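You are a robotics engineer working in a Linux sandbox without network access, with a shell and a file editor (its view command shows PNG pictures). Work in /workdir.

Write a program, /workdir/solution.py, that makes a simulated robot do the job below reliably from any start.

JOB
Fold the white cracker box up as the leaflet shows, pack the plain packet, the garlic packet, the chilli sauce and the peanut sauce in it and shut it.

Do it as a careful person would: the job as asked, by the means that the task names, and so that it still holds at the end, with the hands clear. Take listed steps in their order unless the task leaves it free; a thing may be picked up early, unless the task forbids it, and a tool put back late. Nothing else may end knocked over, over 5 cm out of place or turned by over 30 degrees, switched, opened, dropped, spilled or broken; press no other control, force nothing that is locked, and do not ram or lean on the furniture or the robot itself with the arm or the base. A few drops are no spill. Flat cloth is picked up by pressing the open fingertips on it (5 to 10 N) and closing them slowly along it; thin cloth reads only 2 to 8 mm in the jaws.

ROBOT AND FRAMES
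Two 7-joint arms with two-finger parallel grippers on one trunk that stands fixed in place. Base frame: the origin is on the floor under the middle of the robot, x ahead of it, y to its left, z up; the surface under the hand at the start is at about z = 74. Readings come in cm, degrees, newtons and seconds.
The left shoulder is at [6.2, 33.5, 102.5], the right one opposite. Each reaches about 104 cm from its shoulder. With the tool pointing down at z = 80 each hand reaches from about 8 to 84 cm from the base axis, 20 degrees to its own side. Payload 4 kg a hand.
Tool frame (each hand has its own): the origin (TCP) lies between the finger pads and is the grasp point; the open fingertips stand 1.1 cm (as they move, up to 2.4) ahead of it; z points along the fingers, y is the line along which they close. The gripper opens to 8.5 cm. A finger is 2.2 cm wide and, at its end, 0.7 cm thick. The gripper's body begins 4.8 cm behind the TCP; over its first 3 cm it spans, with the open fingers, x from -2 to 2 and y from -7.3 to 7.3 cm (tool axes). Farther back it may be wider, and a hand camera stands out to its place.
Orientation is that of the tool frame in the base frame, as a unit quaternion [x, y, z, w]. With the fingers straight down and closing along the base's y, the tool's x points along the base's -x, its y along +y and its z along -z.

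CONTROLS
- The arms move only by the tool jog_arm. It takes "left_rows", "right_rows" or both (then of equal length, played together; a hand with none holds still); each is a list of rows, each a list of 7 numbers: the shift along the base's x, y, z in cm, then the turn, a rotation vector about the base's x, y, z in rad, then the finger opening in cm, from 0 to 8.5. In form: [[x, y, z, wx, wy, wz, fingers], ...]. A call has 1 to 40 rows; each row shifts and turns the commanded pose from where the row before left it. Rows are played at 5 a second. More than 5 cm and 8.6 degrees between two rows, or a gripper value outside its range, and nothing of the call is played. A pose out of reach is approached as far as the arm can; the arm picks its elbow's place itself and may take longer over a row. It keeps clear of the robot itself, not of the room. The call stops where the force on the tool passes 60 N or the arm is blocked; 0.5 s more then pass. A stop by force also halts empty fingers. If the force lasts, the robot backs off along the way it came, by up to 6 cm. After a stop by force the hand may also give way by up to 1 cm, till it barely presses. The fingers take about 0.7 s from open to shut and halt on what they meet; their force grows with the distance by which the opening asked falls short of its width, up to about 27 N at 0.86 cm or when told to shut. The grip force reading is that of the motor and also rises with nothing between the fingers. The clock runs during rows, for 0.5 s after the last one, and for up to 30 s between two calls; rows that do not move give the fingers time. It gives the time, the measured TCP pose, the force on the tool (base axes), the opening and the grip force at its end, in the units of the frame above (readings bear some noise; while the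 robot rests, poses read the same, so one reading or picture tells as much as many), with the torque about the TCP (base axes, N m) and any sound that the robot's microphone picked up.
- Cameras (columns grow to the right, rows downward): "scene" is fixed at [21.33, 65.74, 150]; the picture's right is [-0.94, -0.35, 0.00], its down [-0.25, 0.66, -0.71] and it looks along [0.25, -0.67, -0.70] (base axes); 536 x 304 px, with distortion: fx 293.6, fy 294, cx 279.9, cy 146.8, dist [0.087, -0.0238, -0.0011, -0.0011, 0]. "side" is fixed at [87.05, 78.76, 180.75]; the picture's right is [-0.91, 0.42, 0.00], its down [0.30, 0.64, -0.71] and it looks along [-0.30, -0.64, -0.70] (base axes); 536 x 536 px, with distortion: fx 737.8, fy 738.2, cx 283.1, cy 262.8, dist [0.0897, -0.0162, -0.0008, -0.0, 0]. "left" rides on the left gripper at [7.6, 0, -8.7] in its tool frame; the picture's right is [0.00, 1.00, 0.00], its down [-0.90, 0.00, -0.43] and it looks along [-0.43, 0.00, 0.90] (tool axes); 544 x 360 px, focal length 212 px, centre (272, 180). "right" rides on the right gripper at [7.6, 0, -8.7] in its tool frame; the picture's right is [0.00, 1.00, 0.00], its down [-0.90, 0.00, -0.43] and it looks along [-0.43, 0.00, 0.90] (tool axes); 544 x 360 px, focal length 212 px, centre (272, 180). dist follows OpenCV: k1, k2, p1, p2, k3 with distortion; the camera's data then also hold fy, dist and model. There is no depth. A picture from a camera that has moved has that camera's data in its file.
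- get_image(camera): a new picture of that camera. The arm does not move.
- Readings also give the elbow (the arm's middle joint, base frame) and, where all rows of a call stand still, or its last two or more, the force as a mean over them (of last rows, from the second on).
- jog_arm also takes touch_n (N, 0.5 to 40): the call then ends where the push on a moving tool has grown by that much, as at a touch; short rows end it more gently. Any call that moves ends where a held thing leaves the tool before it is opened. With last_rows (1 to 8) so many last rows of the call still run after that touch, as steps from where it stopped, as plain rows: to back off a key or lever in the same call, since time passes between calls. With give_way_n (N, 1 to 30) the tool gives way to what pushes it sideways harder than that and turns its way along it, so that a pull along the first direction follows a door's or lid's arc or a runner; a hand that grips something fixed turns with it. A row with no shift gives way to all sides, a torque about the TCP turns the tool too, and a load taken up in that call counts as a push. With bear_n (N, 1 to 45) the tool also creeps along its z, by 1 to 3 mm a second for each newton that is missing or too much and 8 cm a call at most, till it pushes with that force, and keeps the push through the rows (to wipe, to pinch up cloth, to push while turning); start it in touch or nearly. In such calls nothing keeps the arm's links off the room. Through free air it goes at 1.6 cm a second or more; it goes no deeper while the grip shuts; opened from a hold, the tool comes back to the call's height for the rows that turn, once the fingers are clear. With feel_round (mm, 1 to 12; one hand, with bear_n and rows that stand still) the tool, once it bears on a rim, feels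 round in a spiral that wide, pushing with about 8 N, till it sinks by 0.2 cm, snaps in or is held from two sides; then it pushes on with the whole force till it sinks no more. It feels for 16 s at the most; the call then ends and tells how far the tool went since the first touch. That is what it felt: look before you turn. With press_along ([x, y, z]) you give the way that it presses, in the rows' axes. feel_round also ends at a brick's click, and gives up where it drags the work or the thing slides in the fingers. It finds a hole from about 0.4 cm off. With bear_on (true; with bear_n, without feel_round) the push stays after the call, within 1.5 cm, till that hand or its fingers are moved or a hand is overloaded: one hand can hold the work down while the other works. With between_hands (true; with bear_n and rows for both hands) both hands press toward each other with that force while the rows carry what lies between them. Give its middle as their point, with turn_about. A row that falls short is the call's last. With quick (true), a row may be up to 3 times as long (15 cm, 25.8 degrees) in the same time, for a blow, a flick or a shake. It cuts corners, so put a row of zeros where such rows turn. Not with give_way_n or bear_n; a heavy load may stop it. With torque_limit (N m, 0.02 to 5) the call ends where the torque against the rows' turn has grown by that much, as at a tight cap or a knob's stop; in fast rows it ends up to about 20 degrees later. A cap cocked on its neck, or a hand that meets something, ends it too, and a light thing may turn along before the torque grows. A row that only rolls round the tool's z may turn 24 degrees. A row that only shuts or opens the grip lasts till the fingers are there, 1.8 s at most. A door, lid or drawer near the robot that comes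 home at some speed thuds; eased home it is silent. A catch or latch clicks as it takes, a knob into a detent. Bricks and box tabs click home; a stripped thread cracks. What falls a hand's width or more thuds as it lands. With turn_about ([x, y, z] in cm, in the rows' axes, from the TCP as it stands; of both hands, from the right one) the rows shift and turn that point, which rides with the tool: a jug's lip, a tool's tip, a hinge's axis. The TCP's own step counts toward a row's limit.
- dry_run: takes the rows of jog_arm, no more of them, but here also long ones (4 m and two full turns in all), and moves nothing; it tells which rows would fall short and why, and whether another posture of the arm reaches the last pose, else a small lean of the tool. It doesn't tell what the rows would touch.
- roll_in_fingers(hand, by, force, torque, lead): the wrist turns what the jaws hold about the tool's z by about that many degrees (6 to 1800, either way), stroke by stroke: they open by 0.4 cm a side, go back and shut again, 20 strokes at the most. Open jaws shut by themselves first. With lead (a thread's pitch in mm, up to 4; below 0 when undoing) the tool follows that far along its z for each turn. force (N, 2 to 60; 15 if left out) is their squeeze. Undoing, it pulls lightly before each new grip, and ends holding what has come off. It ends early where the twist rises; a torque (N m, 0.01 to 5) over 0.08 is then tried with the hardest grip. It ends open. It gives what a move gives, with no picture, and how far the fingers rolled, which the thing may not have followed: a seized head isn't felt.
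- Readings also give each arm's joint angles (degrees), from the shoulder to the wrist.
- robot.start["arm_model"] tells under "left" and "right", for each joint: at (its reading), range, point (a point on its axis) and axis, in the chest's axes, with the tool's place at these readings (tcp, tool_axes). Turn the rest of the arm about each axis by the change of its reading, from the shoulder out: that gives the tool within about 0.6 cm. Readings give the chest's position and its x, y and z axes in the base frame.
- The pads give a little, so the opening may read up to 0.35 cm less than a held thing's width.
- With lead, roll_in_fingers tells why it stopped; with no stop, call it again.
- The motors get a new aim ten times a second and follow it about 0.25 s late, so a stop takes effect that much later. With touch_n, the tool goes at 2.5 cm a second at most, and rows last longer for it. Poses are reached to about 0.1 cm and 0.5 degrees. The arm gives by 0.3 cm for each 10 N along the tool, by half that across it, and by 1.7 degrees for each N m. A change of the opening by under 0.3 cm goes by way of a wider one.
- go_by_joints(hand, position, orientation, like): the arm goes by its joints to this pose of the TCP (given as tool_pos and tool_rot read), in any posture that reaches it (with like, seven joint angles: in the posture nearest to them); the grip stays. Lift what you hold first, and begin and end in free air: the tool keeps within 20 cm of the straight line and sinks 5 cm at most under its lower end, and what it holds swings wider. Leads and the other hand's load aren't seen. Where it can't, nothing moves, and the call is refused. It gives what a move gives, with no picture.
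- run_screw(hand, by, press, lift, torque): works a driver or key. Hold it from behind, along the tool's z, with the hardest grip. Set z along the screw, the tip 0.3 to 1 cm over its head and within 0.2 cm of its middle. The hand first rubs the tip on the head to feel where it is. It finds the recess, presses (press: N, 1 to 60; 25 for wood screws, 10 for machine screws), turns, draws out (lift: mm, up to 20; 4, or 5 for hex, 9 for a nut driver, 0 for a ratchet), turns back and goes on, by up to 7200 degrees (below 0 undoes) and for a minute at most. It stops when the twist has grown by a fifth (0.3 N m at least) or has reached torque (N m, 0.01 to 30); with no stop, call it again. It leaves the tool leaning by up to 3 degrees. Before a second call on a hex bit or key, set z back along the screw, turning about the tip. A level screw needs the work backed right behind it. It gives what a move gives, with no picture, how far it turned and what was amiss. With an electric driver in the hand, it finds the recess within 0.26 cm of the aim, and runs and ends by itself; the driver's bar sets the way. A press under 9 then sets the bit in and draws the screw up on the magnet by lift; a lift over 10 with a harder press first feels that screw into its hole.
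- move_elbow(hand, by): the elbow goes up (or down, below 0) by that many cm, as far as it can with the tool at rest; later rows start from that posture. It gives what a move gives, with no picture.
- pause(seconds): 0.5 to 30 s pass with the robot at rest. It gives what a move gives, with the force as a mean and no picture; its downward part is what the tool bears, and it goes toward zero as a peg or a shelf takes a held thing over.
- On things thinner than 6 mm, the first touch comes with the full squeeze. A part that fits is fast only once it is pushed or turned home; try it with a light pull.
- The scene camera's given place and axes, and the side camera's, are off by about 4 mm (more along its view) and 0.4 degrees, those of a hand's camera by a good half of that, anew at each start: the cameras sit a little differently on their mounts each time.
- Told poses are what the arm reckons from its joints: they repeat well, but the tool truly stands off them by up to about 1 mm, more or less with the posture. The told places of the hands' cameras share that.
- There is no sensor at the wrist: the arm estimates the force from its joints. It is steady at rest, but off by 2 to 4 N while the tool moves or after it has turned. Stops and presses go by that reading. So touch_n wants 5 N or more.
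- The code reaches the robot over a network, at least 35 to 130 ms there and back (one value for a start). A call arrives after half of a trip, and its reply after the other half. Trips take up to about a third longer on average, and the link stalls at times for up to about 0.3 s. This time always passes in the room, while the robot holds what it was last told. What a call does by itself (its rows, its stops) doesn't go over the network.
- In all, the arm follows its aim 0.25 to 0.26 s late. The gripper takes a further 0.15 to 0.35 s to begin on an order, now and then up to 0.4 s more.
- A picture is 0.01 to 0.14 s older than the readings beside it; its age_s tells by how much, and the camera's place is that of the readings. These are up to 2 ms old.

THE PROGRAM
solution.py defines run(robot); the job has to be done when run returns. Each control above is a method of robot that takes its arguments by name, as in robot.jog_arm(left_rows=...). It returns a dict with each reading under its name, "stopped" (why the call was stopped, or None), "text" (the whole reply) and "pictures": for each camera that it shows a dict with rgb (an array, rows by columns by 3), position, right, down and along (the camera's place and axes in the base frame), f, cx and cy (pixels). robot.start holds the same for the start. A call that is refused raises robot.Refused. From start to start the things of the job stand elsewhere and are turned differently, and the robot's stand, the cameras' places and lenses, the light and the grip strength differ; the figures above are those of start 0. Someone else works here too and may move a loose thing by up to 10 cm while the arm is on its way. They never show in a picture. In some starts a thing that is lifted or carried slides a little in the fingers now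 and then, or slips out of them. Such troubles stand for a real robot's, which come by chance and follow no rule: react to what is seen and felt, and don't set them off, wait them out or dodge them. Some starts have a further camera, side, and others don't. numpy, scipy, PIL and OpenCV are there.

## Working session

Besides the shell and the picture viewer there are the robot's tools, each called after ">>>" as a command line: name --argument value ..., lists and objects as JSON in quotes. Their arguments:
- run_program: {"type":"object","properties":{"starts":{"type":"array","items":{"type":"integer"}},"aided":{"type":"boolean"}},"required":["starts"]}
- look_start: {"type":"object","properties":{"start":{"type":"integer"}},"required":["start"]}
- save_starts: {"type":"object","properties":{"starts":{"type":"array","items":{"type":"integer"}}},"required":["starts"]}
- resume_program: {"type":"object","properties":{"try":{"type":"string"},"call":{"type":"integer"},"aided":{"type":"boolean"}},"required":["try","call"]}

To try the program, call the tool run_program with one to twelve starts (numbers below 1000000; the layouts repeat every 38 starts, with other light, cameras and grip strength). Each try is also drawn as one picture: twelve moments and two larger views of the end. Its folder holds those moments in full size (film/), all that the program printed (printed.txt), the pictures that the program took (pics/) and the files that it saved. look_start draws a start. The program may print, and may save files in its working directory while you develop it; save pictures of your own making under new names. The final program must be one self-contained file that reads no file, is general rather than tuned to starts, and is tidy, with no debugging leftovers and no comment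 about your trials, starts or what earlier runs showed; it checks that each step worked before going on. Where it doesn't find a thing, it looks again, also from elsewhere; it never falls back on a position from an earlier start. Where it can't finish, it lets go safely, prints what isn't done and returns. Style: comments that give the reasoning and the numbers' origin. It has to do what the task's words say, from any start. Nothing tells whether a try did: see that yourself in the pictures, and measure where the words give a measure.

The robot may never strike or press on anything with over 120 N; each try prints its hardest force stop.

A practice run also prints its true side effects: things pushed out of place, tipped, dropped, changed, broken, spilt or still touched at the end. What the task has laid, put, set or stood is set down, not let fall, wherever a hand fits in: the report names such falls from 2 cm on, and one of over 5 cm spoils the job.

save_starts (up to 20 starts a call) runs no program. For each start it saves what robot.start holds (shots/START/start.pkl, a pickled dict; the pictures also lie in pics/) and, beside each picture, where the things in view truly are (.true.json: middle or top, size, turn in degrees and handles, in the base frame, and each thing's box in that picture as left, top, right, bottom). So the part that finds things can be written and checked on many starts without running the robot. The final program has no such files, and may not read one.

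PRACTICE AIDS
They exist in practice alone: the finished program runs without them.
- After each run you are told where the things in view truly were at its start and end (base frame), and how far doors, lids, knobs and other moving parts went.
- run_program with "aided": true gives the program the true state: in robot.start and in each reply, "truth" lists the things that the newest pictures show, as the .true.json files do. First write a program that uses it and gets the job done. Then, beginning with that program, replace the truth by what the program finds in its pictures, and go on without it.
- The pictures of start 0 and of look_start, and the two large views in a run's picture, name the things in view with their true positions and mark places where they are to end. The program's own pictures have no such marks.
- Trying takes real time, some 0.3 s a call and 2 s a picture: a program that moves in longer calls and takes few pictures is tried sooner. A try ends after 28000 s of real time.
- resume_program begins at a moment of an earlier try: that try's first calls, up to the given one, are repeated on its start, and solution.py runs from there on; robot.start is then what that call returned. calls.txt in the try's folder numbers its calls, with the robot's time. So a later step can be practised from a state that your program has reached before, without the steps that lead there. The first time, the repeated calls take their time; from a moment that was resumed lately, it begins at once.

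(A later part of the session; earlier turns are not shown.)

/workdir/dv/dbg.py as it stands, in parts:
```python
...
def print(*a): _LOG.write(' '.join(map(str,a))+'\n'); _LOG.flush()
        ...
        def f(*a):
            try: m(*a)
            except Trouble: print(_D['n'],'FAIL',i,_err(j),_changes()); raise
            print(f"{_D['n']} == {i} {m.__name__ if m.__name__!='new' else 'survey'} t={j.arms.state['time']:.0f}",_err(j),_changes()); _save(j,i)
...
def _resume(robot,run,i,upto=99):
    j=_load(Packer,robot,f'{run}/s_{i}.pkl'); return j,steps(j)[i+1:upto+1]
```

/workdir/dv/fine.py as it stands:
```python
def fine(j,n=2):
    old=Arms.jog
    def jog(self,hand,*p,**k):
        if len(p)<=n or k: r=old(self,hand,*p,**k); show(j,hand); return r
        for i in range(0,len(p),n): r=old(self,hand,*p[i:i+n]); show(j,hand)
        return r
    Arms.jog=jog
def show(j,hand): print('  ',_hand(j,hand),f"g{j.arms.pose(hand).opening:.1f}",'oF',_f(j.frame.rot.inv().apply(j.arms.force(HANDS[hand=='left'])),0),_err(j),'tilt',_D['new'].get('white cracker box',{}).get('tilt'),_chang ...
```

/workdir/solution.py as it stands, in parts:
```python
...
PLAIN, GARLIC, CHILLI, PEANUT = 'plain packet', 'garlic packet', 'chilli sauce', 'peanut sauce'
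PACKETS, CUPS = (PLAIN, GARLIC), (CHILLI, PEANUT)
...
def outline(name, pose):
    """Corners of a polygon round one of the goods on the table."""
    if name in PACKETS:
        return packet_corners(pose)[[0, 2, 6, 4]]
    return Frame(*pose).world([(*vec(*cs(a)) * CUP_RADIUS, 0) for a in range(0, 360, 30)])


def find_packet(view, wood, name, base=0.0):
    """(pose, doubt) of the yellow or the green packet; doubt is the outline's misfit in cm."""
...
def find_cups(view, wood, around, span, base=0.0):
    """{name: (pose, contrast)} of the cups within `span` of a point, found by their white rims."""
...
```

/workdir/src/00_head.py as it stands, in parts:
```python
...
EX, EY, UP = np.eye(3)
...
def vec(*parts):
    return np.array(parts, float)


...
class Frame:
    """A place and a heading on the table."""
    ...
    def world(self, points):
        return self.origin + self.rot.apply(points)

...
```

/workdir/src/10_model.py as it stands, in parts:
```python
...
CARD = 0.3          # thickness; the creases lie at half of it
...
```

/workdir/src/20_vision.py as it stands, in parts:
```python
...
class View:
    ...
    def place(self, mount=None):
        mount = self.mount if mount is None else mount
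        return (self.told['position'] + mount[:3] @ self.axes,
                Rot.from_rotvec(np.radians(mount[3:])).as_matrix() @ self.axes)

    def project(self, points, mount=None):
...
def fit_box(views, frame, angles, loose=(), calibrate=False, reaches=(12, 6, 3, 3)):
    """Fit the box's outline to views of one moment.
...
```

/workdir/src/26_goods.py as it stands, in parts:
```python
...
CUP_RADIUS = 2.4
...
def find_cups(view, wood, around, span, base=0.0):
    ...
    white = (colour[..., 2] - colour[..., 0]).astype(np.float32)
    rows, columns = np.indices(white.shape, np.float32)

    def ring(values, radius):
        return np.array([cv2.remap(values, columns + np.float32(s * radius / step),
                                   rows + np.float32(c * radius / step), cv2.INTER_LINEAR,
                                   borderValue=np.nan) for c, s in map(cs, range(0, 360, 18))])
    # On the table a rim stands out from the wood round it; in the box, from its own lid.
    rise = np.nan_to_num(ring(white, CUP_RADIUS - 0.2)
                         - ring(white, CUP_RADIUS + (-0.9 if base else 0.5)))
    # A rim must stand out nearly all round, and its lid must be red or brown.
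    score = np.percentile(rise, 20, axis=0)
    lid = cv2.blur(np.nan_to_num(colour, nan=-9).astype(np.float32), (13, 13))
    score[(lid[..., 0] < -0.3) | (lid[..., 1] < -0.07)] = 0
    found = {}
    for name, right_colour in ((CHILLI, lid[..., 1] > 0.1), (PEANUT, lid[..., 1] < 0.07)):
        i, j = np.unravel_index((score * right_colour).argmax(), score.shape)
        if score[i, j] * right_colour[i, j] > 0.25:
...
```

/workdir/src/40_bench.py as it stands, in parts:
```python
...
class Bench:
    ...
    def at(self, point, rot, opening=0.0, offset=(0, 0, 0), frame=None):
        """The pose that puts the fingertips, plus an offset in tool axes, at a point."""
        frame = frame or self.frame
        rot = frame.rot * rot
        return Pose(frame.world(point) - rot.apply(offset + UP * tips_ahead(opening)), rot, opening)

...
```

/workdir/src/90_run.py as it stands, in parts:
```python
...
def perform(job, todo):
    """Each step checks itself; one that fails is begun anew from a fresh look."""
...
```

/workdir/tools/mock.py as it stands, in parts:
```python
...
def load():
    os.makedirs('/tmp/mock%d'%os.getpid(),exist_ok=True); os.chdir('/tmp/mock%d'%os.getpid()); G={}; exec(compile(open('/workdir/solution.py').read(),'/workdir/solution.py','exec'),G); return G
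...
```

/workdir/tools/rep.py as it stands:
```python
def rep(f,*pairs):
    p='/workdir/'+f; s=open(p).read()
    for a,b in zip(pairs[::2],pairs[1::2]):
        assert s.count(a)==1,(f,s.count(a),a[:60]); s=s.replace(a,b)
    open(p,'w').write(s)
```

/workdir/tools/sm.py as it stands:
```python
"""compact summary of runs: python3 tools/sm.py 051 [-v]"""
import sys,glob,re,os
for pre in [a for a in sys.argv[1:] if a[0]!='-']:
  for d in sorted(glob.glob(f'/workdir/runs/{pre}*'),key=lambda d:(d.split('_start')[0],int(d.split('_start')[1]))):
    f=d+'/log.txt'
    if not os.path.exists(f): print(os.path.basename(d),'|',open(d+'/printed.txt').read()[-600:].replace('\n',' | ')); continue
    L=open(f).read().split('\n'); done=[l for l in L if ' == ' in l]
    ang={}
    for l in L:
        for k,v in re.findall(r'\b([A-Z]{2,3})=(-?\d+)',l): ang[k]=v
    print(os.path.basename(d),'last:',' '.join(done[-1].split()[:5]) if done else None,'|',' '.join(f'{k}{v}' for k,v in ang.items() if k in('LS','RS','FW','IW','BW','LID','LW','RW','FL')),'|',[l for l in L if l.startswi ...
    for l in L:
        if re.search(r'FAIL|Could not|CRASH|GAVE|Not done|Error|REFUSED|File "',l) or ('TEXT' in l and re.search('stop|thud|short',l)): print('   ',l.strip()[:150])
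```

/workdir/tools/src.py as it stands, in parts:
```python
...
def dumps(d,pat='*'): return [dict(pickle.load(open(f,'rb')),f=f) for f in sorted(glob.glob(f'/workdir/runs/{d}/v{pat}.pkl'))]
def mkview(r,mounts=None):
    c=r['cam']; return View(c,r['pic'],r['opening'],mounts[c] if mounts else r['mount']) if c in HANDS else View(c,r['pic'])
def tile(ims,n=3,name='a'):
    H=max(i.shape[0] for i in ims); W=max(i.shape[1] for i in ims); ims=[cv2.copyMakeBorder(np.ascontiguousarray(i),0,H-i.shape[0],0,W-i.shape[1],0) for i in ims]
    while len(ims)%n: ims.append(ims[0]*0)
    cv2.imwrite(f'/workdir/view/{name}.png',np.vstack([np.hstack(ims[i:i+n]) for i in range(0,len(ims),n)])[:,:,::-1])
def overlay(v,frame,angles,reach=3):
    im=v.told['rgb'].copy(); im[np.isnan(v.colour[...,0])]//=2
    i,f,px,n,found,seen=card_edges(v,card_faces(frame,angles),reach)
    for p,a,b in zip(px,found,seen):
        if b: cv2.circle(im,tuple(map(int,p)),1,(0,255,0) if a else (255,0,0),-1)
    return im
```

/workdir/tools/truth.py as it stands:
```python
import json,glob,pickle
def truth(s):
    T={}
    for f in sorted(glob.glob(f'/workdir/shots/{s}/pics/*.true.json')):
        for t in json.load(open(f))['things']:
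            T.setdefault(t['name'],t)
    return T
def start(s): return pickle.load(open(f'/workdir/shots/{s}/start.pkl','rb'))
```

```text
truly, at the end (base frame, cm): white cracker box middle [46.2, -1.1, 74.1], turned 8.0 degrees; plain packet middle [43.6, -42.8, 75.7], turned -178.0 degrees; white cracker box inside top [46.2, -0.9, 74.3], turned 8.0 degrees; garlic packet middle [59.1, -40.3, 75.7], turned 104.0 degrees; chilli sauce middle [76.9, -31.5, 75.7], turned -126.0 degrees; peanut sauce middle [68.8, -44.2, 75.7], turned 78.0 degrees; white cracker box right front ear middle [54.0, -8.4, 76.5], turned to 81.8 degrees (shut 90.0, open 0.0); white cracker box inner wall middle [48.0, -14.2, 78.0], turned to 55.6 degrees (shut 90.0, open 0.0); white cracker box left back ear middle [38.3, 5.8, 76.5], turned to 89.5 degrees (shut 90.0, open 0.0); white cracker box right back ear middle [52.1, 7.6, 76.5], turned to 89.5 degrees (shut 90.0, open 0.0); white cracker box back wall middle [44.9, 9.4, 74.1], turned to -0.0 degrees (shut 90.0, open 0.0); white cracker box right side middle [55.8, 0.1, 76.6], turned to 90.5 degrees (shut 90.0, open 0.0); white cracker box wall top middle [48.0, -14.1, 75.4], turned to 26.0 degrees (shut 90.0, open 0.0); white cracker box left side middle [36.7, -2.4, 76.6], turned to 90.6 degrees (shut 90.0, open 0.0); white cracker box front wall middle [47.6, -11.5, 74.7], turned to 12.5 degrees (shut 90.0, open 0.0); white cracker box left front ear middle [40.6, -10.1, 76.5], turned to 82.2 degrees (shut 90.0, open 0.0)
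truly, parts that move: white cracker box left back ear turns from 90 (shut) to 0 (open) degrees: 0 at the start, -78.8 to 155.5 on the way, 89.5 at the end; white cracker box left side turns from 90 (shut) to 0 (open) degrees: 0 at the start, 0 to 161.3 on the way, 90.6 at the end; white cracker box left lid wing turns from 90 (shut) to 0 (open) degrees: 0 at the start, 0 to 0.1 on the way, 0.1 at the end; white cracker box back wall turns from 90 (shut) to 0 (open) degrees: -0 at the start, -0.1 to 0.4 on the way, -0 at the end; white cracker box left front ear turns from 90 (shut) to 0 (open) degrees: -0 at the start, -78.9 to 142.1 on the way, 82.2 at the end; white cracker box lid turns from 90 (shut) to 0 (open) degrees: 0 at the start, -0.4 to 0.1 on the way, 0 at the end; white cracker box front wall turns from 90 (shut) to 0 (open) degrees: -0 at the start, -0.1 to 90.9 on the way, 12.5 at the end; white cracker box lid flap turns from 90 (shut) to 0 (open) degrees: 0 at the start, 0 to 0 on the way, 0 at the end

start 11: the program ran to its end; ended at 684 s after 371 calls; force stops 1, the hardest at 60 N; side effects: none; picture: runs/052_start11/film.png
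truly, at the start (base frame, cm): white cracker box middle [50.3, -0.6, 74.1], turned -14.0 degrees; plain packet middle [38.7, -26.5, 75.7], turned 77.0 degrees; white cracker box inside top [50.4, -0.4, 74.3], turned -14.0 degrees; garlic packet middle [43.8, -42.5, 75.7], turned -146.0 degrees; chilli sauce middle [72.1, -16.9, 75.7], turned -23.0 degrees; peanut sauce middle [56.9, -32.4, 75.7], turned -45.0 degrees; white cracker box inner wall middle [46.5, -16.1, 74.1], turned to 0.0 degrees (shut 90.0, open 0.0); white cracker box left back ear middle [41.2, 12.5, 74.1], turned to 0.0 degrees (shut 90.0, open 0.0); white cracker box back wall middle [52.9, 9.7, 74.1], turned to -0.0 degrees (shut 90.0, open 0.0); white cracker box left side middle [38.6, 2.3, 74.1], turned to 0.0 degrees (shut 90.0, open 0.0); white cracker box wall top middle [47.2, -13.5, 74.1], turned to -0.0 degrees (shut 90.0, open 0.0); white cracker box right front ear middle [59.5, -13.9, 74.1], turned to -0.0 degrees (shut 90.0, open 0.0); white cracker box front wall middle [47.8, -10.8, 74.1], turned to -0.0 degrees (shut 90.0, open 0.0); white cracker box left lid wing middle [44.7, 22.4, 74.1], turned to 0.0 degrees (shut 90.0, open 0.0); white cracker box lid middle [55.3, 19.4, 74.1], turned to 0.0 degrees (shut 90.0, open 0.0); white cracker box left front ear middle [36.1, -8.1, 74.1], turned to -0.0 degrees (shut 90.0, open 0.0)
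truly, at the end (base frame, cm): white cracker box middle [44.7, 2.5, 74.1], turned -5.0 degrees; plain packet middle [38.7, -26.5, 75.7], turned 77.0 degrees; white cracker box inside top [44.7, 2.7, 74.3], turned -5.0 degrees; garlic packet middle [43.8, -42.5, 75.7], turned -146.0 degrees; chilli sauce middle [72.1, -16.9, 75.7], turned -23.0 degrees; peanut sauce middle [56.9, -32.4, 75.7], turned -45.0 degrees; white cracker box right front ear middle [50.7, -6.2, 76.5], turned to 83.6 degrees (shut 90.0, open 0.0); white cracker box inner wall middle [43.6, -10.5, 77.9], turned to 62.6 degrees (shut 90.0, open 0.0); white cracker box left back ear middle [38.4, 11.0, 76.6], turned to 88.1 degrees (shut 90.0, open 0.0); white cracker box right back ear middle [52.3, 9.8, 76.5], turned to 88.5 degrees (shut 90.0, open 0.0); white cracker box back wall middle [45.6, 13.0, 74.2], turned to 0.0 degrees (shut 90.0, open 0.0); white cracker box right side middle [54.3, 1.7, 76.6], turned to 90.9 degrees (shut 90.0, open 0.0); white cracker box wall top middle [43.6, -10.6, 75.4], turned to 22.8 degrees (shut 90.0, open 0.0); white cracker box front wall middle [43.8, -8.0, 74.7], turned to 12.4 degrees (shut 90.0, open 0.0); white cracker box left side middle [35.1, 3.3, 76.6], turned to 89.2 degrees (shut 90.0, open 0.0); white cracker box left front ear middle [37.2, -5.4, 76.6], turned to 75.6 degrees (shut 90.0, open 0.0)
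truly, parts that move: white cracker box inner wall turns from 90 (shut) to 0 (open) degrees: 0 at the start, -1.6 to 124.6 on the way, 62.6 at the end; white cracker box left back ear turns from 90 (shut) to 0 (open) degrees: 0 at the start, -78.9 to 153 on the way, 88.1 at the end; white cracker box back wall turns from 90 (shut) to 0 (open) degrees: -0 at the start, -0.1 to 0.4 on the way, 0 at the end; white cracker box left side turns from 90 (shut) to 0 (open) degrees: 0 at the start, 0 to 161.2 on the way, 89.2 at the end; white cracker box wall top turns from 90 (shut) to 0 (open) degrees: -0 at the start, -0 to 57 on the way, 22.8 at the end; white cracker box right front ear turns from 90 (shut) to 0 (open) degrees: -0 at the start, -78.9 to 144.7 on the way, 83.6 at the end; white cracker box front wall turns from 90 (shut) to 0 (open) degrees: -0 at the start, -0.1 to 90.8 on the way, 12.4 at the end; white cracker box left lid wing turns from 90 (shut) to 0 (open) degrees: 0 at the start, 0 to 0.1 on the way, 0.1 at the end

start 13: the program ran to its end; ended at 704 s after 343 calls; force stops 0; side effects: none; picture: runs/052_start13/film.png
truly, at the start (base frame, cm): white cracker box middle [52.7, -6.6, 74.1], turned -8.0 degrees; plain packet middle [51.8, -43.7, 75.7], turned 66.0 degrees; white cracker box inside top [52.8, -6.4, 74.3], turned -8.0 degrees; garlic packet middle [54.7, -30.4, 75.7], turned 11.0 degrees; chilli sauce middle [65.7, -44.9, 75.7], turned -35.0 degrees; peanut sauce middle [40.3, -28.1, 75.7], turned 135.0 degrees; white cracker box left side middle [40.8, -4.9, 74.1], turned to 0.0 degrees (shut 90.0, open 0.0); white cracker box left back ear middle [42.3, 5.5, 74.1], turned to 0.0 degrees (shut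 90.0, open 0.0); white cracker box left front ear middle [39.3, -15.5, 74.1], turned to -0.0 degrees (shut 90.0, open 0.0); white cracker box back wall middle [54.2, 3.9, 74.1], turned to -0.0 degrees (shut 90.0, open 0.0); white cracker box left lid wing middle [44.7, 15.7, 74.1], turned to 0.0 degrees (shut 90.0, open 0.0); white cracker box front wall middle [51.3, -17.0, 74.1], turned to -0.0 degrees (shut 90.0, open 0.0); white cracker box wall top middle [50.9, -19.7, 74.1], turned to -0.0 degrees (shut 90.0, open 0.0); white cracker box inner wall middle [50.5, -22.4, 74.1], turned to 0.0 degrees (shut 90.0, open 0.0); white cracker box lid middle [55.6, 13.9, 74.1], turned to 0.0 degrees (shut 90.0, open 0.0); white cracker box right side middle [64.7, -8.2, 74.1], turned to 0.0 degrees (shut 90.0, open 0.0)
truly, at the end (base frame, cm): white cracker box middle [45.8, -12.0, 74.1], turned 1.0 degrees; plain packet middle [42.8, -7.8, 76.0], turned 1.0 degrees; white cracker box inside top [45.8, -11.8, 74.3], turned 1.0 degrees; garlic packet middle [43.2, -14.7, 76.0], turned 1.0 degrees; chilli sauce middle [50.6, -7.9, 76.0], turned -109.0 degrees; peanut sauce middle [51.0, -14.6, 76.0], turned 136.0 degrees; white cracker box wall top middle [45.9, -19.9, 78.9], turned to 92.7 degrees (shut 90.0, open 0.0); white cracker box lid flap middle [45.9, -19.0, 77.0], turned to 87.2 degrees (shut 90.0, open 0.0); white cracker box front wall middle [45.9, -20.2, 76.6], turned to 89.4 degrees (shut 90.0, open 0.0); white cracker box inner wall middle [45.9, -19.5, 76.6], turned to 86.5 degrees (shut 90.0, open 0.0); white cracker box lid middle [45.8, -11.3, 79.0], turned to 92.3 degrees (shut 90.0, open 0.0); white cracker box left front ear middle [39.2, -20.0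, 76.5], turned to 89.6 degrees (shut 90.0, open 0.0); white cracker box back wall middle [45.6, -3.7, 76.6], turned to 87.4 degrees (shut 90.0, open 0.0); white cracker box left lid wing middle [36.9, -11.8, 77.2], turned to 98.7 degrees (shut 90.0, open 0.0); white cracker box right lid wing middle [54.6, -11.4, 77.2], turned to 100.7 degrees (shut 90.0, open 0.0); white cracker box left back ear middle [38.7, -4.3, 76.5], turned to 89.4 degrees (shut 90.0, open 0.0)
truly, parts that move: white cracker box left side turns from 90 (shut) to 0 (open) degrees: 0 at the start, 0 to 161.3 on the way, 90.5 at the end; white cracker box left back ear turns from 90 (shut) to 0 (open) degrees: 0 at the start, -78.9 to 155.3 on the way, 89.4 at the end; white cracker box left front ear turns from 90 (shut) to 0 (open) degrees: -0 at the start, -78.9 to 145.6 on the way, 89.6 at the end; white cracker box back wall turns from 90 (shut) to 0 (open) degrees: -0 at the start, -0.2 to 90.5 on the way, 87.4 at the end; white cracker box left lid wing turns from 90 (shut) to 0 (open) degrees: 0 at the start, 0 to 172 on the way, 98.7 at the end; white cracker box front wall turns from 90 (shut) to 0 (open) degrees: -0 at the start, -0 to 92 on the way, 89.4 at the end; white cracker box wall top turns from 90 (shut) to 0 (open) degrees: -0 at the start, -0 to 98.3 on the way, 92.7 at the end; white cracker box inner wall turns from 90 (shut) to 0 (open) degrees: 0 at the start, -0.6 to 109.5 on the way, 86.5 at the end

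start 14: the program ran to its end; ended at 657 s after 362 calls; force stops 0; side effects: none; picture: runs/052_start14/film.png
truly, at the start (base frame, cm): white cracker box middle [60.2, -4.0, 74.1], turned 3.0 degrees; plain packet middle [46.8, -38.1, 75.7], turned 112.0 degrees; white cracker box inside top [60.2, -3.9, 74.3], turned 3.0 degrees; garlic packet middle [55.4, -34.5, 75.7], turned -89.0 degrees; chilli sauce middle [67.9, -39.6, 75.7], turned -67.0 degrees; peanut sauce middle [76.6, -26.4, 75.7], turned 10.0 degrees; white cracker box left side middle [48.1, -4.8, 74.1], turned to 0.0 degrees (shut 90.0, open 0.0); white cracker box left back ear middle [47.5, 5.7, 74.1], turned to 0.0 degrees (shut 90.0, open 0.0); white cracker box left front ear middle [48.8, -15.5, 74.1], turned to -0.0 degrees (shut 90.0, open 0.0); white cracker box left lid wing middle [47.9, 16.2, 74.1], turned to 0.0 degrees (shut 90.0, open 0.0); white cracker box back wall middle [59.5, 6.5, 74.1], turned to -0.0 degrees (shut 90.0, open 0.0); white cracker box inner wall middle [61.1, -20.0, 74.1], turned to 0.0 degrees (shut 90.0, open 0.0); white cracker box wall top middle [61.0, -17.3, 74.1], turned to -0.0 degrees (shut 90.0, open 0.0); white cracker box front wall middle [60.8, -14.6, 74.1], turned to -0.0 degrees (shut 90.0, open 0.0); white cracker box lid middle [58.9, 16.6, 74.1], turned to 0.0 degrees (shut 90.0, open 0.0); white cracker box lid flap middle [58.3, 26.1, 74.1], turned to 0.0 degrees (shut 90.0, open 0.0)
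truly, at the end (base frame, cm): white cracker box middle [49.5, 3.9, 74.1], turned -2.0 degrees; plain packet middle [46.8, -38.1, 75.7], turned 112.0 degrees; white cracker box inside top [49.5, 4.1, 74.3], turned -2.0 degrees; garlic packet middle [55.4, -34.5, 75.7], turned -89.0 degrees; chilli sauce middle [67.9, -39.6, 75.7], turned -67.0 degrees; peanut sauce middle [76.6, -26.4, 75.7], turned 10.0 degrees; white cracker box right front ear middle [56.0, -4.9, 76.6], turned to 75.8 degrees (shut 90.0, open 0.0); white cracker box inner wall middle [49.0, -9.2, 77.8], turned to 77.1 degrees (shut 90.0, open 0.0); white cracker box left back ear middle [42.8, 11.9, 76.6], turned to 92.3 degrees (shut 90.0, open 0.0); white cracker box right back ear middle [56.8, 11.6, 76.6], turned to 86.4 degrees (shut 90.0, open 0.0); white cracker box back wall middle [49.9, 14.5, 74.2], turned to 0.0 degrees (shut 90.0, open 0.0); white cracker box right side middle [59.2, 3.6, 76.6], turned to 89.2 degrees (shut 90.0, open 0.0); white cracker box wall top middle [49.0, -9.3, 75.3], turned to 9.9 degrees (shut 90.0, open 0.0); white cracker box front wall middle [49.1, -6.6, 74.7], turned to 12.2 degrees (shut 90.0, open 0.0); white cracker box left side middle [39.8, 4.3, 76.6], turned to 89.3 degrees (shut 90.0, open 0.0); white cracker box left front ear middle [42.3, -4.4, 76.6], turned to 76.1 degrees (shut 90.0, open 0.0)
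truly, parts that move: white cracker box left side turns from 90 (shut) to 0 (open) degrees: 0 at the start, 0 to 161.2 on the way, 89.3 at the end; white cracker box left back ear turns from 90 (shut) to 0 (open) degrees: 0 at the start, -78.9 to 160.3 on the way, 92.3 at the end; white cracker box left front ear turns from 90 (shut) to 0 (open) degrees: -0 at the start, -78.9 to 142.6 on the way, 76.1 at the end; white cracker box left lid wing turns from 90 (shut) to 0 (open) degrees: 0 at the start, 0 to 0.2 on the way, 0.2 at the end; white cracker box back wall turns from 90 (shut) to 0 (open) degrees: -0 at the start, -0 to 0.5 on the way, 0 at the end; white cracker box inner wall turns from 90 (shut) to 0 (open) degrees: 0 at the start, -0.6 to 153.8 on the way, 77.1 at the end; white cracker box wall top turns from 90 (shut) to 0 (open) degrees: -0 at the start, -0 to 29.1 on the way, 9.9 at the end; white cracker box front wall turns from 90 (shut) to 0 (open) degrees: -0 at the start, -0.1 to 90.9 on the way, 12.2 at the end
```

```bash
cd /workdir; for n in 2 3 4 5 6 7 8 9 10 11 13 14; do echo "--- $n"; sed -n '/== 7 /,$p' runs/052_start$n/log.txt | grep -v "^Could\|pin \|look l" | awk '/FAIL|== 9/{print; exit} {print}' | tail -n +2 | cut -c1-120 | grep -v "== 8" | sed 's/e(\(.*\)) / \1 /; s/the commanded pose is now the measured one//; s/ (right hand): the held thing left the tool;//' | tr '\n' '|' | tr -s ' '; echo; done
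```

```text
--- 2
180 look r 0.1,0.0,0.0 47/68 |185 lift_edge 0.1,0.0,-0.2 FW=3|192 look r 0.0,0.2,0.1 104/132 FW~29 FW=41|197 roll_front 0.0,0.2,-0.1 IW=-20|204 seat_front 0.0,0.2,-0.1 FW=30|212 seat_front 0.0,0.2,0.1 LS=89 FW=25|220 seat_front 0.0,0.3,0.1 RS=90|220 FAIL 9 0.0,0.3,0.1 |
--- 3
151 look r -0.2,-0.1,0.3 49/67 |156 lift_edge -0.2,-0.1,-0.0 |163 look r -0.3,0.1,0.0 106/136 FW~9 WT=3|163 FAIL 8 -0.3,0.1,0.0 |
--- 4
127 look r -0.0,0.3,0.2 53/70 |132 lift_edge -0.0,0.2,0.1 WT=16|139 look r 0.0,0.2,-0.2 107/126 FW~42 FW=37|144 roll_front 0.0,0.2,-0.2 LS=91 RS=91 LFE=92 RFE=92 FW=91 WT=98 IW=58| TEXT 150 heard: click, click|151 seat_front 0.0,0.2,0.0 WT=94 IW=85|152 == 9 lock_front t=307 0.2,0.0,-0.2 |
--- 5
127 look r -0.3,0.1,0.0 57/69 |132 lift_edge -0.3,0.1,0.1 WT=10|139 look r -0.2,0.1,-0.3 110/134 FW~39 FW=38|144 roll_front -0.2,0.1,-0.0 LS=91 RS=91 LFE=92 RFE=92 FW=91 WT=98 IW=58| TEXT 150 heard: click, click|151 seat_front -0.2,0.1,-0.0 WT=94 IW=85|152 == 9 lock_front t=316 0.0,0.1,-0.0 |
--- 6
126 look r 0.2,0.1,0.1 51/66 |131 lift_edge 0.2,0.1,0.1 WT=3|138 look r 0.1,0.0,0.3 105/135 FW~9 |138 FAIL 8 0.1,0.0,0.3 |
--- 7
138 look r -0.2,0.0,-0.2 56/68 |143 lift_edge -0.2,0.0,0.1 | TEXT 145 stopped in row 5 (left hand): the force on the tool passed its limit at 60 N (the readings are from after the|145 FAIL 8 -0.4,-0.8,0.4 WT=3|
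--- 8
130 look r -0.2,-0.3,0.1 44/68 |135 lift_edge -0.2,-0.3,0.1 WT=7|142 look r -0.1,-0.2,0.2 106/134 FW~37 FW=37 WT=10|147 roll_front -0.1,-0.1,0.2 LS=91 RS=91 LFE=92 RFE=92 FW=90 WT=98 IW=58| TEXT 153 heard: click, click|154 seat_front -0.1,-0.1,0.2 WT=94 IW=86|155 == 9 lock_front t=308 -0.0,-0.2,0.2 |
--- 9
126 look r 0.1,0.2,-0.3 53/66 |131 lift_edge 0.1,0.2,-0.3 WT=4|138 look r 0.3,0.4,0.0 101/133 FW~5 |138 FAIL 8 0.3,0.4,0.0 |
--- 10
129 look r 0.2,-0.2,-0.0 53/67 |134 lift_edge 0.2,-0.2,-0.0 |141 look r 0.2,-0.2,0.2 124/136 FW~-3 |141 FAIL 8 0.2,-0.2,0.2 |
--- 11
148 look r 0.1,-0.0,0.1 56/68 |153 lift_edge 0.1,-0.0,0.4 WT=3|160 look r 0.1,-0.0,0.2 117/129 FW~7 |160 FAIL 8 0.1,-0.0,0.2 |
--- 13
126 look r -0.2,0.1,-0.0 50/70 |131 lift_edge -0.2,0.1,-0.0 RS=85 WT=10|138 look r -0.3,0.3,0.1 78/126 FW~39 RS=74 RFE=67 FW=38|143 roll_front -0.3,0.3,0.1 LS=91 RS=90 LFE=91 RFE=90 FW=90 WT=98 IW=58| TEXT 149 heard: click, click|150 seat_front -0.3,0.3,0.1 WT=94 IW=85|151 == 9 lock_front t=309 0.0,0.3,0.1 |
--- 14
134 look r -0.2,0.0,0.2 47/68 |139 lift_edge -0.2,0.0,0.2 |146 look r -0.0,-0.1,0.3 111/127 FW~9 |146 FAIL 8 -0.0,-0.1,0.3 |
```

```bash
cd /workdir && for n in 2 3 4 5 6 7 8 9 10 11 13 14; do echo -n "$n: "; python3 - $n <<'E'
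import sys,re
L=open(f'/workdir/runs/052_start{sys.argv[1]}/log.txt').read().split('\n'); a={}; ear=[]
for l in L:
    for k,v in re.findall(r'\b([A-Z]{2,3})=(-?\d+)',l): a[k]=v
    if l.startswith('EAR'): ear.append(','.join(f'{float(x):.0f}' for x in l.split('[')[2].strip(' ]').split()))
    if '== 7 ' in l: break
print({k:int(v) for k,v in a.items()},ear,[l[:50] for l in L[:L.index(l)] if 'Could' in l or 'stopped' in l])
E
done | tr -d "'"
```

```text
2: {LS: 85, LFE: 83, LBE: 90, RS: 87, RFE: 84, RBE: 86} [1,1,0, -1,-1,-2, -8,-28,6, 4,0,3, 8,-26,4, -2,-2,0] [Could not fold the near front ear in: the box gave, Could not fold the far front ear in: the box gave ]
3: {LS: 85, LFE: 83, LBE: 93, RS: 85, RFE: 80, RBE: 86} [0,1,-2, -1,-0,1, -5,-25,7, -1,-2,1, 0,0,-1] [Could not fold the near front ear in: the box gave]
4: {LS: 86, LFE: 84, LBE: 88, RS: 85, RFE: 83, RBE: 87} [1,0,-0, -0,-0,0, 2,-3,-2, -2,0,1] []
5: {LS: 85, LFE: 84, LBE: 91, RS: 84, RFE: 82, RBE: 86} [-0,1,2, -2,1,2, 1,-0,-0, 0,0,1] []
6: {LS: 86, LFE: 81, LBE: 90, RS: 84, RFE: 84, RBE: 87} [-1,-0,-1, -1,2,-1, -2,-0,-1, 0,1,3] []
7: {LS: 85, LFE: 84, LBE: 91, RS: 85, RFE: 84, RBE: 87} [1,1,2, -1,-1,-1, -5,-25,7, 1,-1,0, -1,-2,-0] [Could not fold the near front ear in: the box gave]
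8: {LS: 86, LFE: 83, LBE: 91, RS: 84, RFE: 81, RBE: 87} [-2,0,1, 1,-1,1, 0,-2,0, 1,-1,1] []
9: {LS: 86, LFE: 82, LBE: 88, RS: 84, RFE: 85, RBE: 88} [1,0,-1, -1,1,-2, 1,-2,0, -2,1,1] []
10: {LS: 86, LFE: 82, LBE: 90, RS: 84, RFE: 82, RBE: 90} [-0,2,0, 0,1,-1, 0,1,1, -0,-1,1] []
11: {LS: 85, LFE: 81, LBE: 89, RS: 85, RFE: 83, RBE: 89} [2,-0,2, -0,-0,0, -4,-27,6, 0,-3,0, 1,1,-1] [Could not fold the near front ear in: the box gave]
13: {LS: 86, LFE: 84, LBE: 90, RS: 88, RFE: 57, RBE: 85} [0,0,-0, -1,-0,1, 1,2,-1, -0,-36,9] []
14: {LS: 85, LFE: 82, LBE: 93, RS: 86, RFE: 81, RBE: 87} [1,-1,1, -1,-2,1, -0,-1,0, -1,-1,0] []
```

```bash
cd /workdir && python3 tools/sm.py 052_start4 052_start5 052_start7 052_start8 052_start13 | grep -v "FAIL\|changed by" | cut -c1-130 | uniq -c; sed -n '/== 17/,$p' runs/052_start7/log.txt | cut -c1-110 | head -24;  sed -n '/== 17/,$p' runs/052_start8/log.txt | cut -c1-110 | head -16
```

```text
      1 052_start4 last: 421 == 20 shut t=817 | LS91 RS91 FW91 IW85 RW101 LW101 FL87 BW87 LID92 | ['wait 92.3']
      3     Could not pack the chilli sauce: the chilli sauce is not where it was.
      2     Could not pack the peanut sauce: the peanut sauce has been moved.
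      1 052_start5 last: 363 == 20 shut t=721 | LS91 RS91 FW91 IW85 RW102 LW101 FL87 BW88 LID93 | ['wait 92.9']
      1     Could not pack the garlic packet: the garlic packet is not where it was.
      1 052_start7 last: 386 == 19 check_goods t=731 | LS91 RS91 FW91 IW85 RW101 LW101 FL83 BW23 | ['wait None']
      1     Could not fold the near front ear in: the box gave way before the ear was far enough.
      1     TEXT 145 stopped in row 5 (left hand): the force on the tool passed its limit at 60 N (the readings are from after the  -4,3,3
      1     Could not raise the front wall: a move of the right hand ended early: stopped in row 5 (left hand): the force on the tool pass
      1     Could not pack the plain packet: the plain packet is not between the fingers.
      1     Could not pack the plain packet: the plain packet has been moved.
      1     Could not pack the chilli sauce: the chilli sauce is not where it was.
      1     Could not shut the lid: the box could not be held down.
      1     TEXT 410 stopped in row 15 (left hand): the force on the tool passed its limit at 60 N (the readings are from after the -7,5,7
      1     Could not shut the lid: a move of the left hand ended early: stopped in row 15 (left hand): the force on the tool passed its l
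      3     Could not shut the lid: the box could not be held down.
      1     Not done: shut the lid.
      1 052_start8 last: 326 == 19 check_goods t=637 | LS91 RS91 FW90 IW86 RW102 LW101 FL84 BW22 | ['wait None']
      5     Could not shut the lid: the box could not be held down.
      1     Not done: shut the lid.
      1 052_start13 last: 342 == 20 shut t=683 | LS91 RS90 FW90 IW85 RW101 LW101 FL87 BW87 LID92 | ['wait 92.3']
371 == 17 pack t=703 e(-0.1,-0.0,-0.1) 
371 plan_grip peanut sauce z(-0.09,-0.15,-0.98) cam(0.5,0.9,-0.2) down(1.0,0.0,-0.2) 
374 notice True pe err(-0.2,0.3) true in box(12.5,-24.7,1.7) 
376 notice True pe err(-0.2,0.3) true in box(12.5,-24.7,1.7) 
379 pick g=4.69 26N 
380 carry g=4.69 pe? 
383 set_down e(-0.1,-0.0,-0.1) 
386 look r e(-0.1,-0.0,-0.2) 95/132  
386 == 18 pack t=731 e(-0.1,-0.0,-0.2) 
386 == 19 check_goods t=731 e(-0.1,-0.0,-0.2) 
391 look r e(37.7,0.3,-5.1) 108/177  
396 FAIL 20 e(37.7,0.3,-5.1) 
Could not shut the lid: the box could not be held down.
404 look r e(-0.2,-0.1,1.8) 76/150  
409 pin r(0.0,-8.1,4.9) F(1,0,25) 
  TEXT 410 stopped in row 15 (left hand): the force on the tool passed its limit at 60 N (the readings are fro
410 FAIL 20 e(-0.2,-0.1,2.1) 
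Could not shut the lid: a move of the left hand ended early: stopped in row 15 (left hand): the force on the t
418 look r e(46.0,2.1,8.0) 82/155  
  TEXT 419 right hand out of reach, approached as far as the arm can: row 13 (row 13: joint 4 at its end (1 is
423 FAIL 20 e(46.0,2.1,7.7) 
Could not shut the lid: the box could not be held down.
  TEXT 425 right hand out of reach, approached as far as the arm can: row 1 (row 1: joint 4 at its end (1 is a
  TEXT 428 right hand out of reach, approached as far as the arm can: row 1 (row 1: joint 4 at its end (1 is a
311 == 17 pack t=610 e(-0.2,-0.2,-0.1) 
311 plan_grip peanut sauce z(0.00,0.00,-1.00) cam(1.0,0.0,0.0) down(1.0,0.0,0.0) 
313 notice True pe err(-0.1,-0.1) true in box(18.7,-23.6,1.7) 
315 notice True pe err(-0.1,-0.1) true in box(18.7,-23.6,1.7) 
318 pick g=4.67 26N 
319 carry g=4.67 pe? 
322 set_down e(-0.2,-0.2,-0.1) 
326 look r e(-0.3,-0.2,-0.2) 81/130  
326 == 18 pack t=637 e(-0.3,-0.2,-0.2) 
326 == 19 check_goods t=637 e(-0.3,-0.2,-0.2) 
331 look r e(37.3,1.0,-7.3) 99/177  
  TEXT 332 right hand out of reach, approached as far as the arm can: row 12 (row 12: joint 4 at its end (1 is
336 FAIL 20 e(37.3,1.0,-7.3) 
Could not shut the lid: the box could not be held down.
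  TEXT 338 right hand out of reach, approached as far as the arm can: row 1 (row 1: joint 4 at its end (1 is a
  TEXT 341 right hand out of reach, approached as far as the arm can: row 1 (row 1: joint 4 at its end (1 is a
```

```bash
cd /workdir && export OMP_NUM_THREADS=1 OPENBLAS_NUM_THREADS=1; for n in 4 5 7; do grep -B2 "^Could not pack" runs/052_start$n/log.txt | grep -v "^--\|FAIL" | cut -c1-110 | sed "s/^/$n: /"; done; cat > /tmp/t.py <<'E'
exec(open('/workdir/tools/src.py').read())
ims=[]
for d,p in (('052_start8','331*'),('052_start7','391*')):
    r=dumps(d,p)[0]; v=mkview(r); F=Frame(*r['frame']); f,a,m,s=fit_box([v],F,r['angles'],r['springy']); print(f.pose-F.pose,m,s,{k:round(x) for k,x in a.items()}); ims.append(overlay(v,f,a))
tile(ims,2)
E
python3 /tmp/t.py
```

```text
4: 296 notice False ch err(0.1,0.3) true in box(8.8,-28.8,1.7) 
4: Could not pack the chilli sauce: the chilli sauce is not where it was.
4: 313 notice False ch err(0.1,0.3) true in box(8.8,-28.8,1.7) 
4: Could not pack the chilli sauce: the chilli sauce is not where it was.
4: 330 notice False ch err(0.1,0.3) true in box(8.8,-28.8,1.7) 
4: Could not pack the chilli sauce: the chilli sauce is not where it was.
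4: 372 notice True pe err(-1.2,0.2) true in box(28.3,-27.9,1.7) 
4: Could not pack the peanut sauce: the peanut sauce has been moved.
4: 379 notice True pe err(0.0,0.4) true in box(30.1,-27.5,1.7) 
4: Could not pack the peanut sauce: the peanut sauce has been moved.
5: 280 notice False ga err(-5.1,3.9,-2) true in box(24.6,-17.5,1.7,62) 
5: Could not pack the garlic packet: the garlic packet is not where it was.
7: 299 notice True pl err(-0.3,0.1,-0) true in box(-3.9,-17.4,1.7,-82) 
7: Could not pack the plain packet: the plain packet is not between the fingers.
7: 309 notice True pl err(-0.4,0.1,-0) true in box(-0.5,-24.4,1.7,-84) 
7: Could not pack the plain packet: the plain packet has been moved.
7: 347 notice False ch err(-0.1,0.1) true in box(8.5,-16.1,1.7) 
7: Could not pack the chilli sauce: the chilli sauce is not where it was.
[0.2  0.01 0.41] 51 88 {('side', -1): 90, ('front ear', -1): 90, ('back ear', -1): 93, ('side', 1): 90, ('front ear', 1): 90, ('back ear', 1): 93, 'front': 90, 'top': 90, 'inner': 90, ('wing', 1): 100, ('wing', -1): 100, 'flap': 83, 'back': 21}
[ 0.02 -0.03  0.04] 49 89 {('side', -1): 90, ('front ear', -1): 90, ('back ear', -1): 93, ('side', 1): 90, ('front ear', 1): 90, ('back ear', 1): 93, 'front': 90, 'top': 90, 'inner': 90, ('wing', 1): 100, ('wing', -1): 100, 'flap': 81, 'back': 23}
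```

View /workdir/view/a.png

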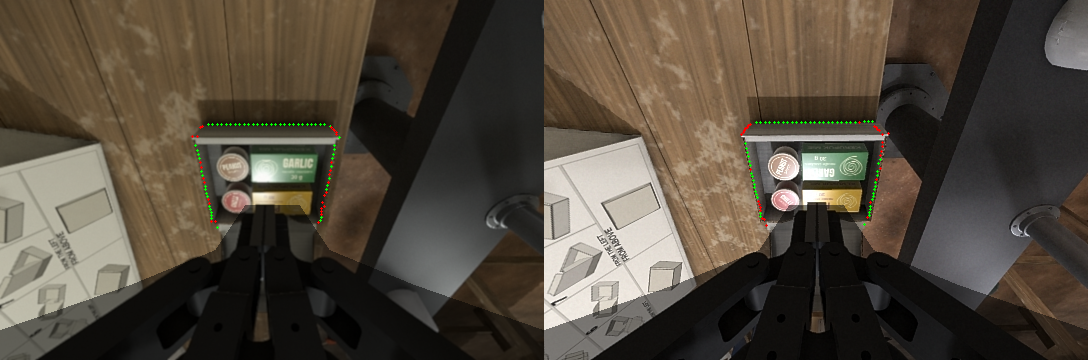

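```bash
cd /workdir && export OMP_NUM_THREADS=1 OPENBLAS_NUM_THREADS=1; cat > /tmp/t.py <<'E'
exec(open('/workdir/tools/src.py').read())
ims=[]
for d,p,n in (('052_start4','296*',CHILLI),('052_start4','372*',PEANUT),('052_start4','379*',PEANUT),('052_start7','347*',CHILLI)):
    r=dumps(d,p)[0]; v=mkview(r); S=pickle.load(open(f'/workdir/runs/{d}/s_14.pkl','rb')); wood=S['table']['colour']['right']; c=np.array(r['T'][n]['centre']); 
    print(n,c,{k:(g[0][:2].round(1),round(float(g[1]),2)) for k,g in find_cups(v,wood,c,14).items()}, 'lid',np.nanmean(v.at(c+vec(0,0,1.7)+np.mgrid[-1:1:5j,-1:1:5j,0:1][...,0].T)-wood,(0,1)), v.place()[0]-c)
    px=v.project(c+vec(0,0,1.7)).astype(int); x0=np.clip(px[0]-90,0,544-180); y0=np.clip(px[1]-70,0,360-140)
    ims.append(cv2.resize(v.told['rgb'][y0:y0+140,x0:x0+180],None,fx=1.7,fy=1.7))
tile(ims,4)
E
python3 /tmp/t.py
```

```text
chilli sauce [ 48.5 -43.6  75.7] {} lid [ 0.44  0.3  -0.16] [-2.57 10.73 14.86]
peanut sauce [ 68.  -43.7  75.7] {'peanut sauce': (array([ 66.8, -43.5]), 0.32)} lid [ 0.14 -0.02 -0.1 ] [-6.9  10.07 14.89]
peanut sauce [ 69.8 -43.4  75.7] {'peanut sauce': (array([ 69.8, -43. ]), 0.78)} lid [ 0.13 -0.02  0.08] [-5.26 12.49 23.97]
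chilli sauce [ 47.7 -29.3  75.7] {'peanut sauce': (array([ 51.7, -37.6]), 0.56)} lid [ 0.41  0.29 -0.35] [ 7.66  0.36 16.19]
```

View /workdir/view/a.png

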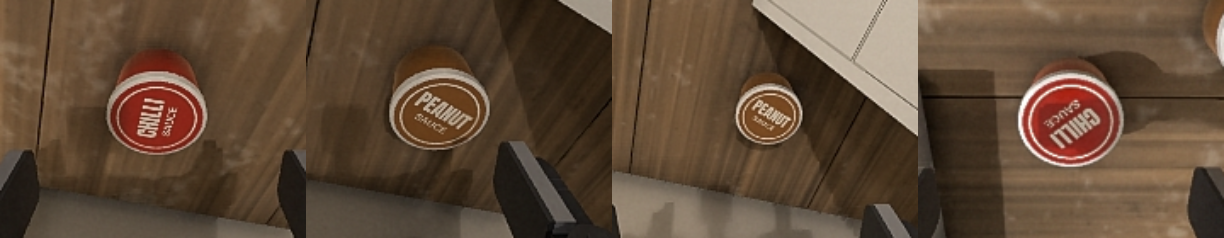

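```bash
cd /workdir && export OMP_NUM_THREADS=1 OPENBLAS_NUM_THREADS=1; cat > tools/t11.py <<'E'
"""goods detection on run dumps"""
exec(open('/workdir/tools/src.py').read())
import os
from multiprocessing import Pool
def one(d):
    out=[]
    if not os.path.exists(f'/workdir/runs/{d}/s_0.pkl'): return out
    S=pickle.load(open(f'/workdir/runs/{d}/s_0.pkl','rb')); wood=S['table']['colour']['right']
    n14=pickle.load(open(f'/workdir/runs/{d}/s_14.pkl','rb'))['n'] if os.path.exists(f'/workdir/runs/{d}/s_14.pkl') else 9999
    for r in dumps(d,'*right'):
        k=int(r['f'].split('/v')[1][:3])
        if not(k>n14 or S['n']-1<=k<=S['n']) or r['opening']<8: continue
        v=mkview(r)
        for n in PACKETS+CUPS:
            if n not in r['truth']: continue
            t=r['truth'][n]; c=np.array(t['centre']); px=v.project(c+vec(0,0,1.7)); base=CARD*(c[2]>75.85)
            ring=v.at((outline(n,vec(*c[:2],t['yaw']))+UP*3.4)[None])
            if not np.isfinite(ring).all() or np.linalg.norm(v.place()[0]-c)>45: continue
            if n in CUPS: g=find_cups(v,wood,c+(3.03,2.07,0),10,base).get(n)
            else:
                g=find_packet(v,wood,n,base); g=g if g[1]<0.6 else None
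            out.append((n in CUPS,base>0,np.nan if g is None else np.linalg.norm(g[0][:2]-c[:2]),0 if g is None else g[1],d[4:]+'/'+str(k),n))
    return out
if __name__=='__main__':
    ds=[os.path.basename(d) for p in sys.argv[1:] for d in sorted(glob.glob(f'/workdir/runs/{p}*'))]
    R=sum(Pool(2).map(one,ds),[])
    for cup in(0,1):
        for inb in(0,1):
            e=np.array([r[2] for r in R if r[:2]==(cup,inb)]); s=np.array([r[3] for r in R if r[:2]==(cup,inb)])
            print('cup' if cup else 'packet','box' if inb else 'table',len(e),'missed',np.isnan(e).sum(),'err',np.nanpercentile(e,(50,95,100)),'score',np.percentile(s[s>0],(0,5,50)),[f'{r[4]}{r[5][:2]}:{r[2]:.1f}' for r in R if r[:2]==(cup,inb) and not r[2]<.7][:9])
E
time python3 tools/t11.py 051 052
```

```text
packet table 62 missed 0 err [0.24 0.45 0.5 ] score [0.05 0.09 0.15] []
packet box 92 missed 6 err [0.44 0.7  0.81] score [0.11 0.15 0.25] ['start21/299pl:0.7', 'start21/329pl:0.7', 'start21/345pl:0.7', 'start13/306pl:nan', 'start13/306ga:nan', 'start4/305pl:nan', 'start4/322pl:nan', 'start4/339pl:nan', 'start4/362pl:nan']
cup table 138 missed 15 err [0.26 0.52 1.2 ] score [0.26 0.31 0.66] ['start21/319ch:nan', 'start13/263ch:nan', 'start4/296ch:nan', 'start4/300ch:nan', 'start4/305ch:nan', 'start4/313ch:nan', 'start4/317ch:nan', 'start4/322ch:nan', 'start4/330ch:nan']
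cup box 31 missed 1 err [0.2  0.28 0.32] score [0.39 0.64 0.93] ['start13/306ch:nan']
real	0m2.528s
user	0m3.591s
sys	0m0.357s
```

```bash
cd /workdir && export OMP_NUM_THREADS=1 OPENBLAS_NUM_THREADS=1; python3 - <<'E'
import sys; sys.path.insert(0,'tools')
from rep import rep
rep('src/26_goods.py',"""    rise = np.nan_to_num(ring(white, CUP_RADIUS - 0.2)
                         - ring(white, CUP_RADIUS + (-0.9 if base else 0.5)))""",
"""    rim = np.max([ring(white, CUP_RADIUS - inset) for inset in (0.05, 0.2, 0.35)], axis=0)
    rise = np.nan_to_num(rim - ring(white, CUP_RADIUS + (-0.9 if base else 0.5)))""")
E
python3 tools/t11.py 051 052; cat > /tmp/t.py <<'E'
exec(open('/workdir/tools/src.py').read())
ims=[]
for d,p in (('052_start4','305*'),('052_start13','306*'),('052_start13','263*')):
    r=dumps(d,p)[0]; v=mkview(r); ims.append(v.told['rgb'][:300,100:480])
tile(ims,3)
E
python3 /tmp/t.py
```

```text
packet table 62 missed 0 err [0.24 0.45 0.5 ] score [0.05 0.09 0.15] []
packet box 92 missed 6 err [0.44 0.7  0.81] score [0.11 0.15 0.25] ['start21/299pl:0.7', 'start21/329pl:0.7', 'start21/345pl:0.7', 'start13/306pl:nan', 'start13/306ga:nan', 'start4/305pl:nan', 'start4/322pl:nan', 'start4/339pl:nan', 'start4/362pl:nan']
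cup table 138 missed 0 err [0.27 0.61 1.2 ] score [0.29 0.38 0.75] ['start4/337ch:0.7', 'start4/372pe:1.2']
cup box 31 missed 1 err [0.2  0.29 0.34] score [0.43 0.81 1.13] ['start13/306ch:nan']
```

View /workdir/view/a.png

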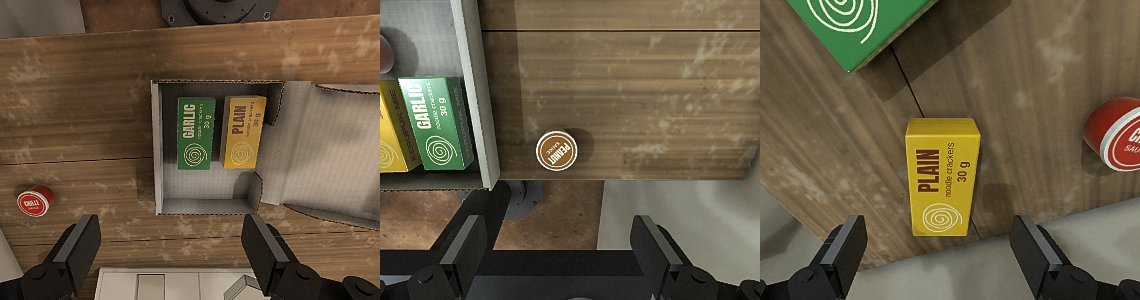

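```bash
cd /workdir && export OMP_NUM_THREADS=1 OPENBLAS_NUM_THREADS=1; cat > /tmp/t.py <<'E'
exec(open('/workdir/tools/src.py').read())
import os
C={n:[] for n in PACKETS}; fp=[]; tot=0
for d in sorted(os.path.basename(d) for d in glob.glob('/workdir/runs/05[12]*')):
    S=pickle.load(open(f'/workdir/runs/{d}/s_0.pkl','rb')); wood=S['table']['colour']['right']
    for r in dumps(d,'*right'):
        if r['opening']<8: continue
        v=mkview(r)
        for n in PACKETS:
            if n in r['truth']:
                t=r['truth'][n]; c=np.array(t['centre']); P=Frame(*c[:2],t['yaw']).world(np.mgrid[-4:4:9j,-2:2:7j,0:1].reshape(3,-1).T)+UP*(c[2]+1.7-74)
                col=v.at(P[None])[0]-wood
                if np.isfinite(col).all() and np.linalg.norm(v.place()[0]-c)<40: C[n].append((*np.median(col,0),c[2]>75.85))
        if int(r['f'].split('/v')[1][:3])%2: continue
        for base in (0,CARD):
            tot+=1
            for n,(g,s) in find_cups(v,wood,v.place()[0] if not base else r['frame'],24 if not base else 10,base).items():
                if np.linalg.norm(g[:2]-r['T'][n]['centre'][:2])>2: fp.append((d[4:],r['f'][-13:-10],n[:2],base,round(float(s),2)))
for n in C:
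    a=np.array(C[n]); print(n,len(a)); print(np.percentile(a[:,:3],(0,5,25,50,95,100),axis=0).T)
print(tot,fp)
E
python3 /tmp/t.py
```

```text
plain packet 75
[[ 0.32  0.35  0.69  0.84  1.2   1.38]
 [-0.62 -0.56 -0.44 -0.39 -0.2  -0.18]
 [-0.26 -0.16 -0.02  0.07  0.33  0.47]]
garlic packet 74
[[-0.53 -0.5  -0.46 -0.42 -0.37 -0.35]
 [-0.48 -0.45 -0.39 -0.35 -0.28 -0.24]
 [-0.36 -0.33 -0.25 -0.15  0.2   0.34]]
174 [('start21', '284', 'pe', 0, 0.45), ('start13', '306', 'pe', 0.3, 0.45), ('start4', '322', 'pe', 0.3, 0.3)]
```

```bash
cd /workdir && grep " == [56] " runs/052_start3/log.txt runs/052_start13/log.txt | cut -c1-80; cat > dv/e1.py <<'E'
def run(robot):
    j,todo=_resume(robot,'052_start3',5,6); fine(j,1); perform(j,[]); j.attempt=0; todo[0][1](*todo[0][2:])
E
./build fine.py e1.py
```

```text
runs/052_start3/log.txt:104 == 5 fold_ear t=199 e(-0.2,0.3,0.3) 
runs/052_start3/log.txt:142 == 6 fold_ear t=274 e(-0.2,-0.1,0.3) 
runs/052_start13/log.txt:99 == 5 fold_ear t=192 e(-0.3,0.3,-0.3) 
runs/052_start13/log.txt:117 == 6 fold_ear t=236 e(-0.3,0.1,0.0) 
```

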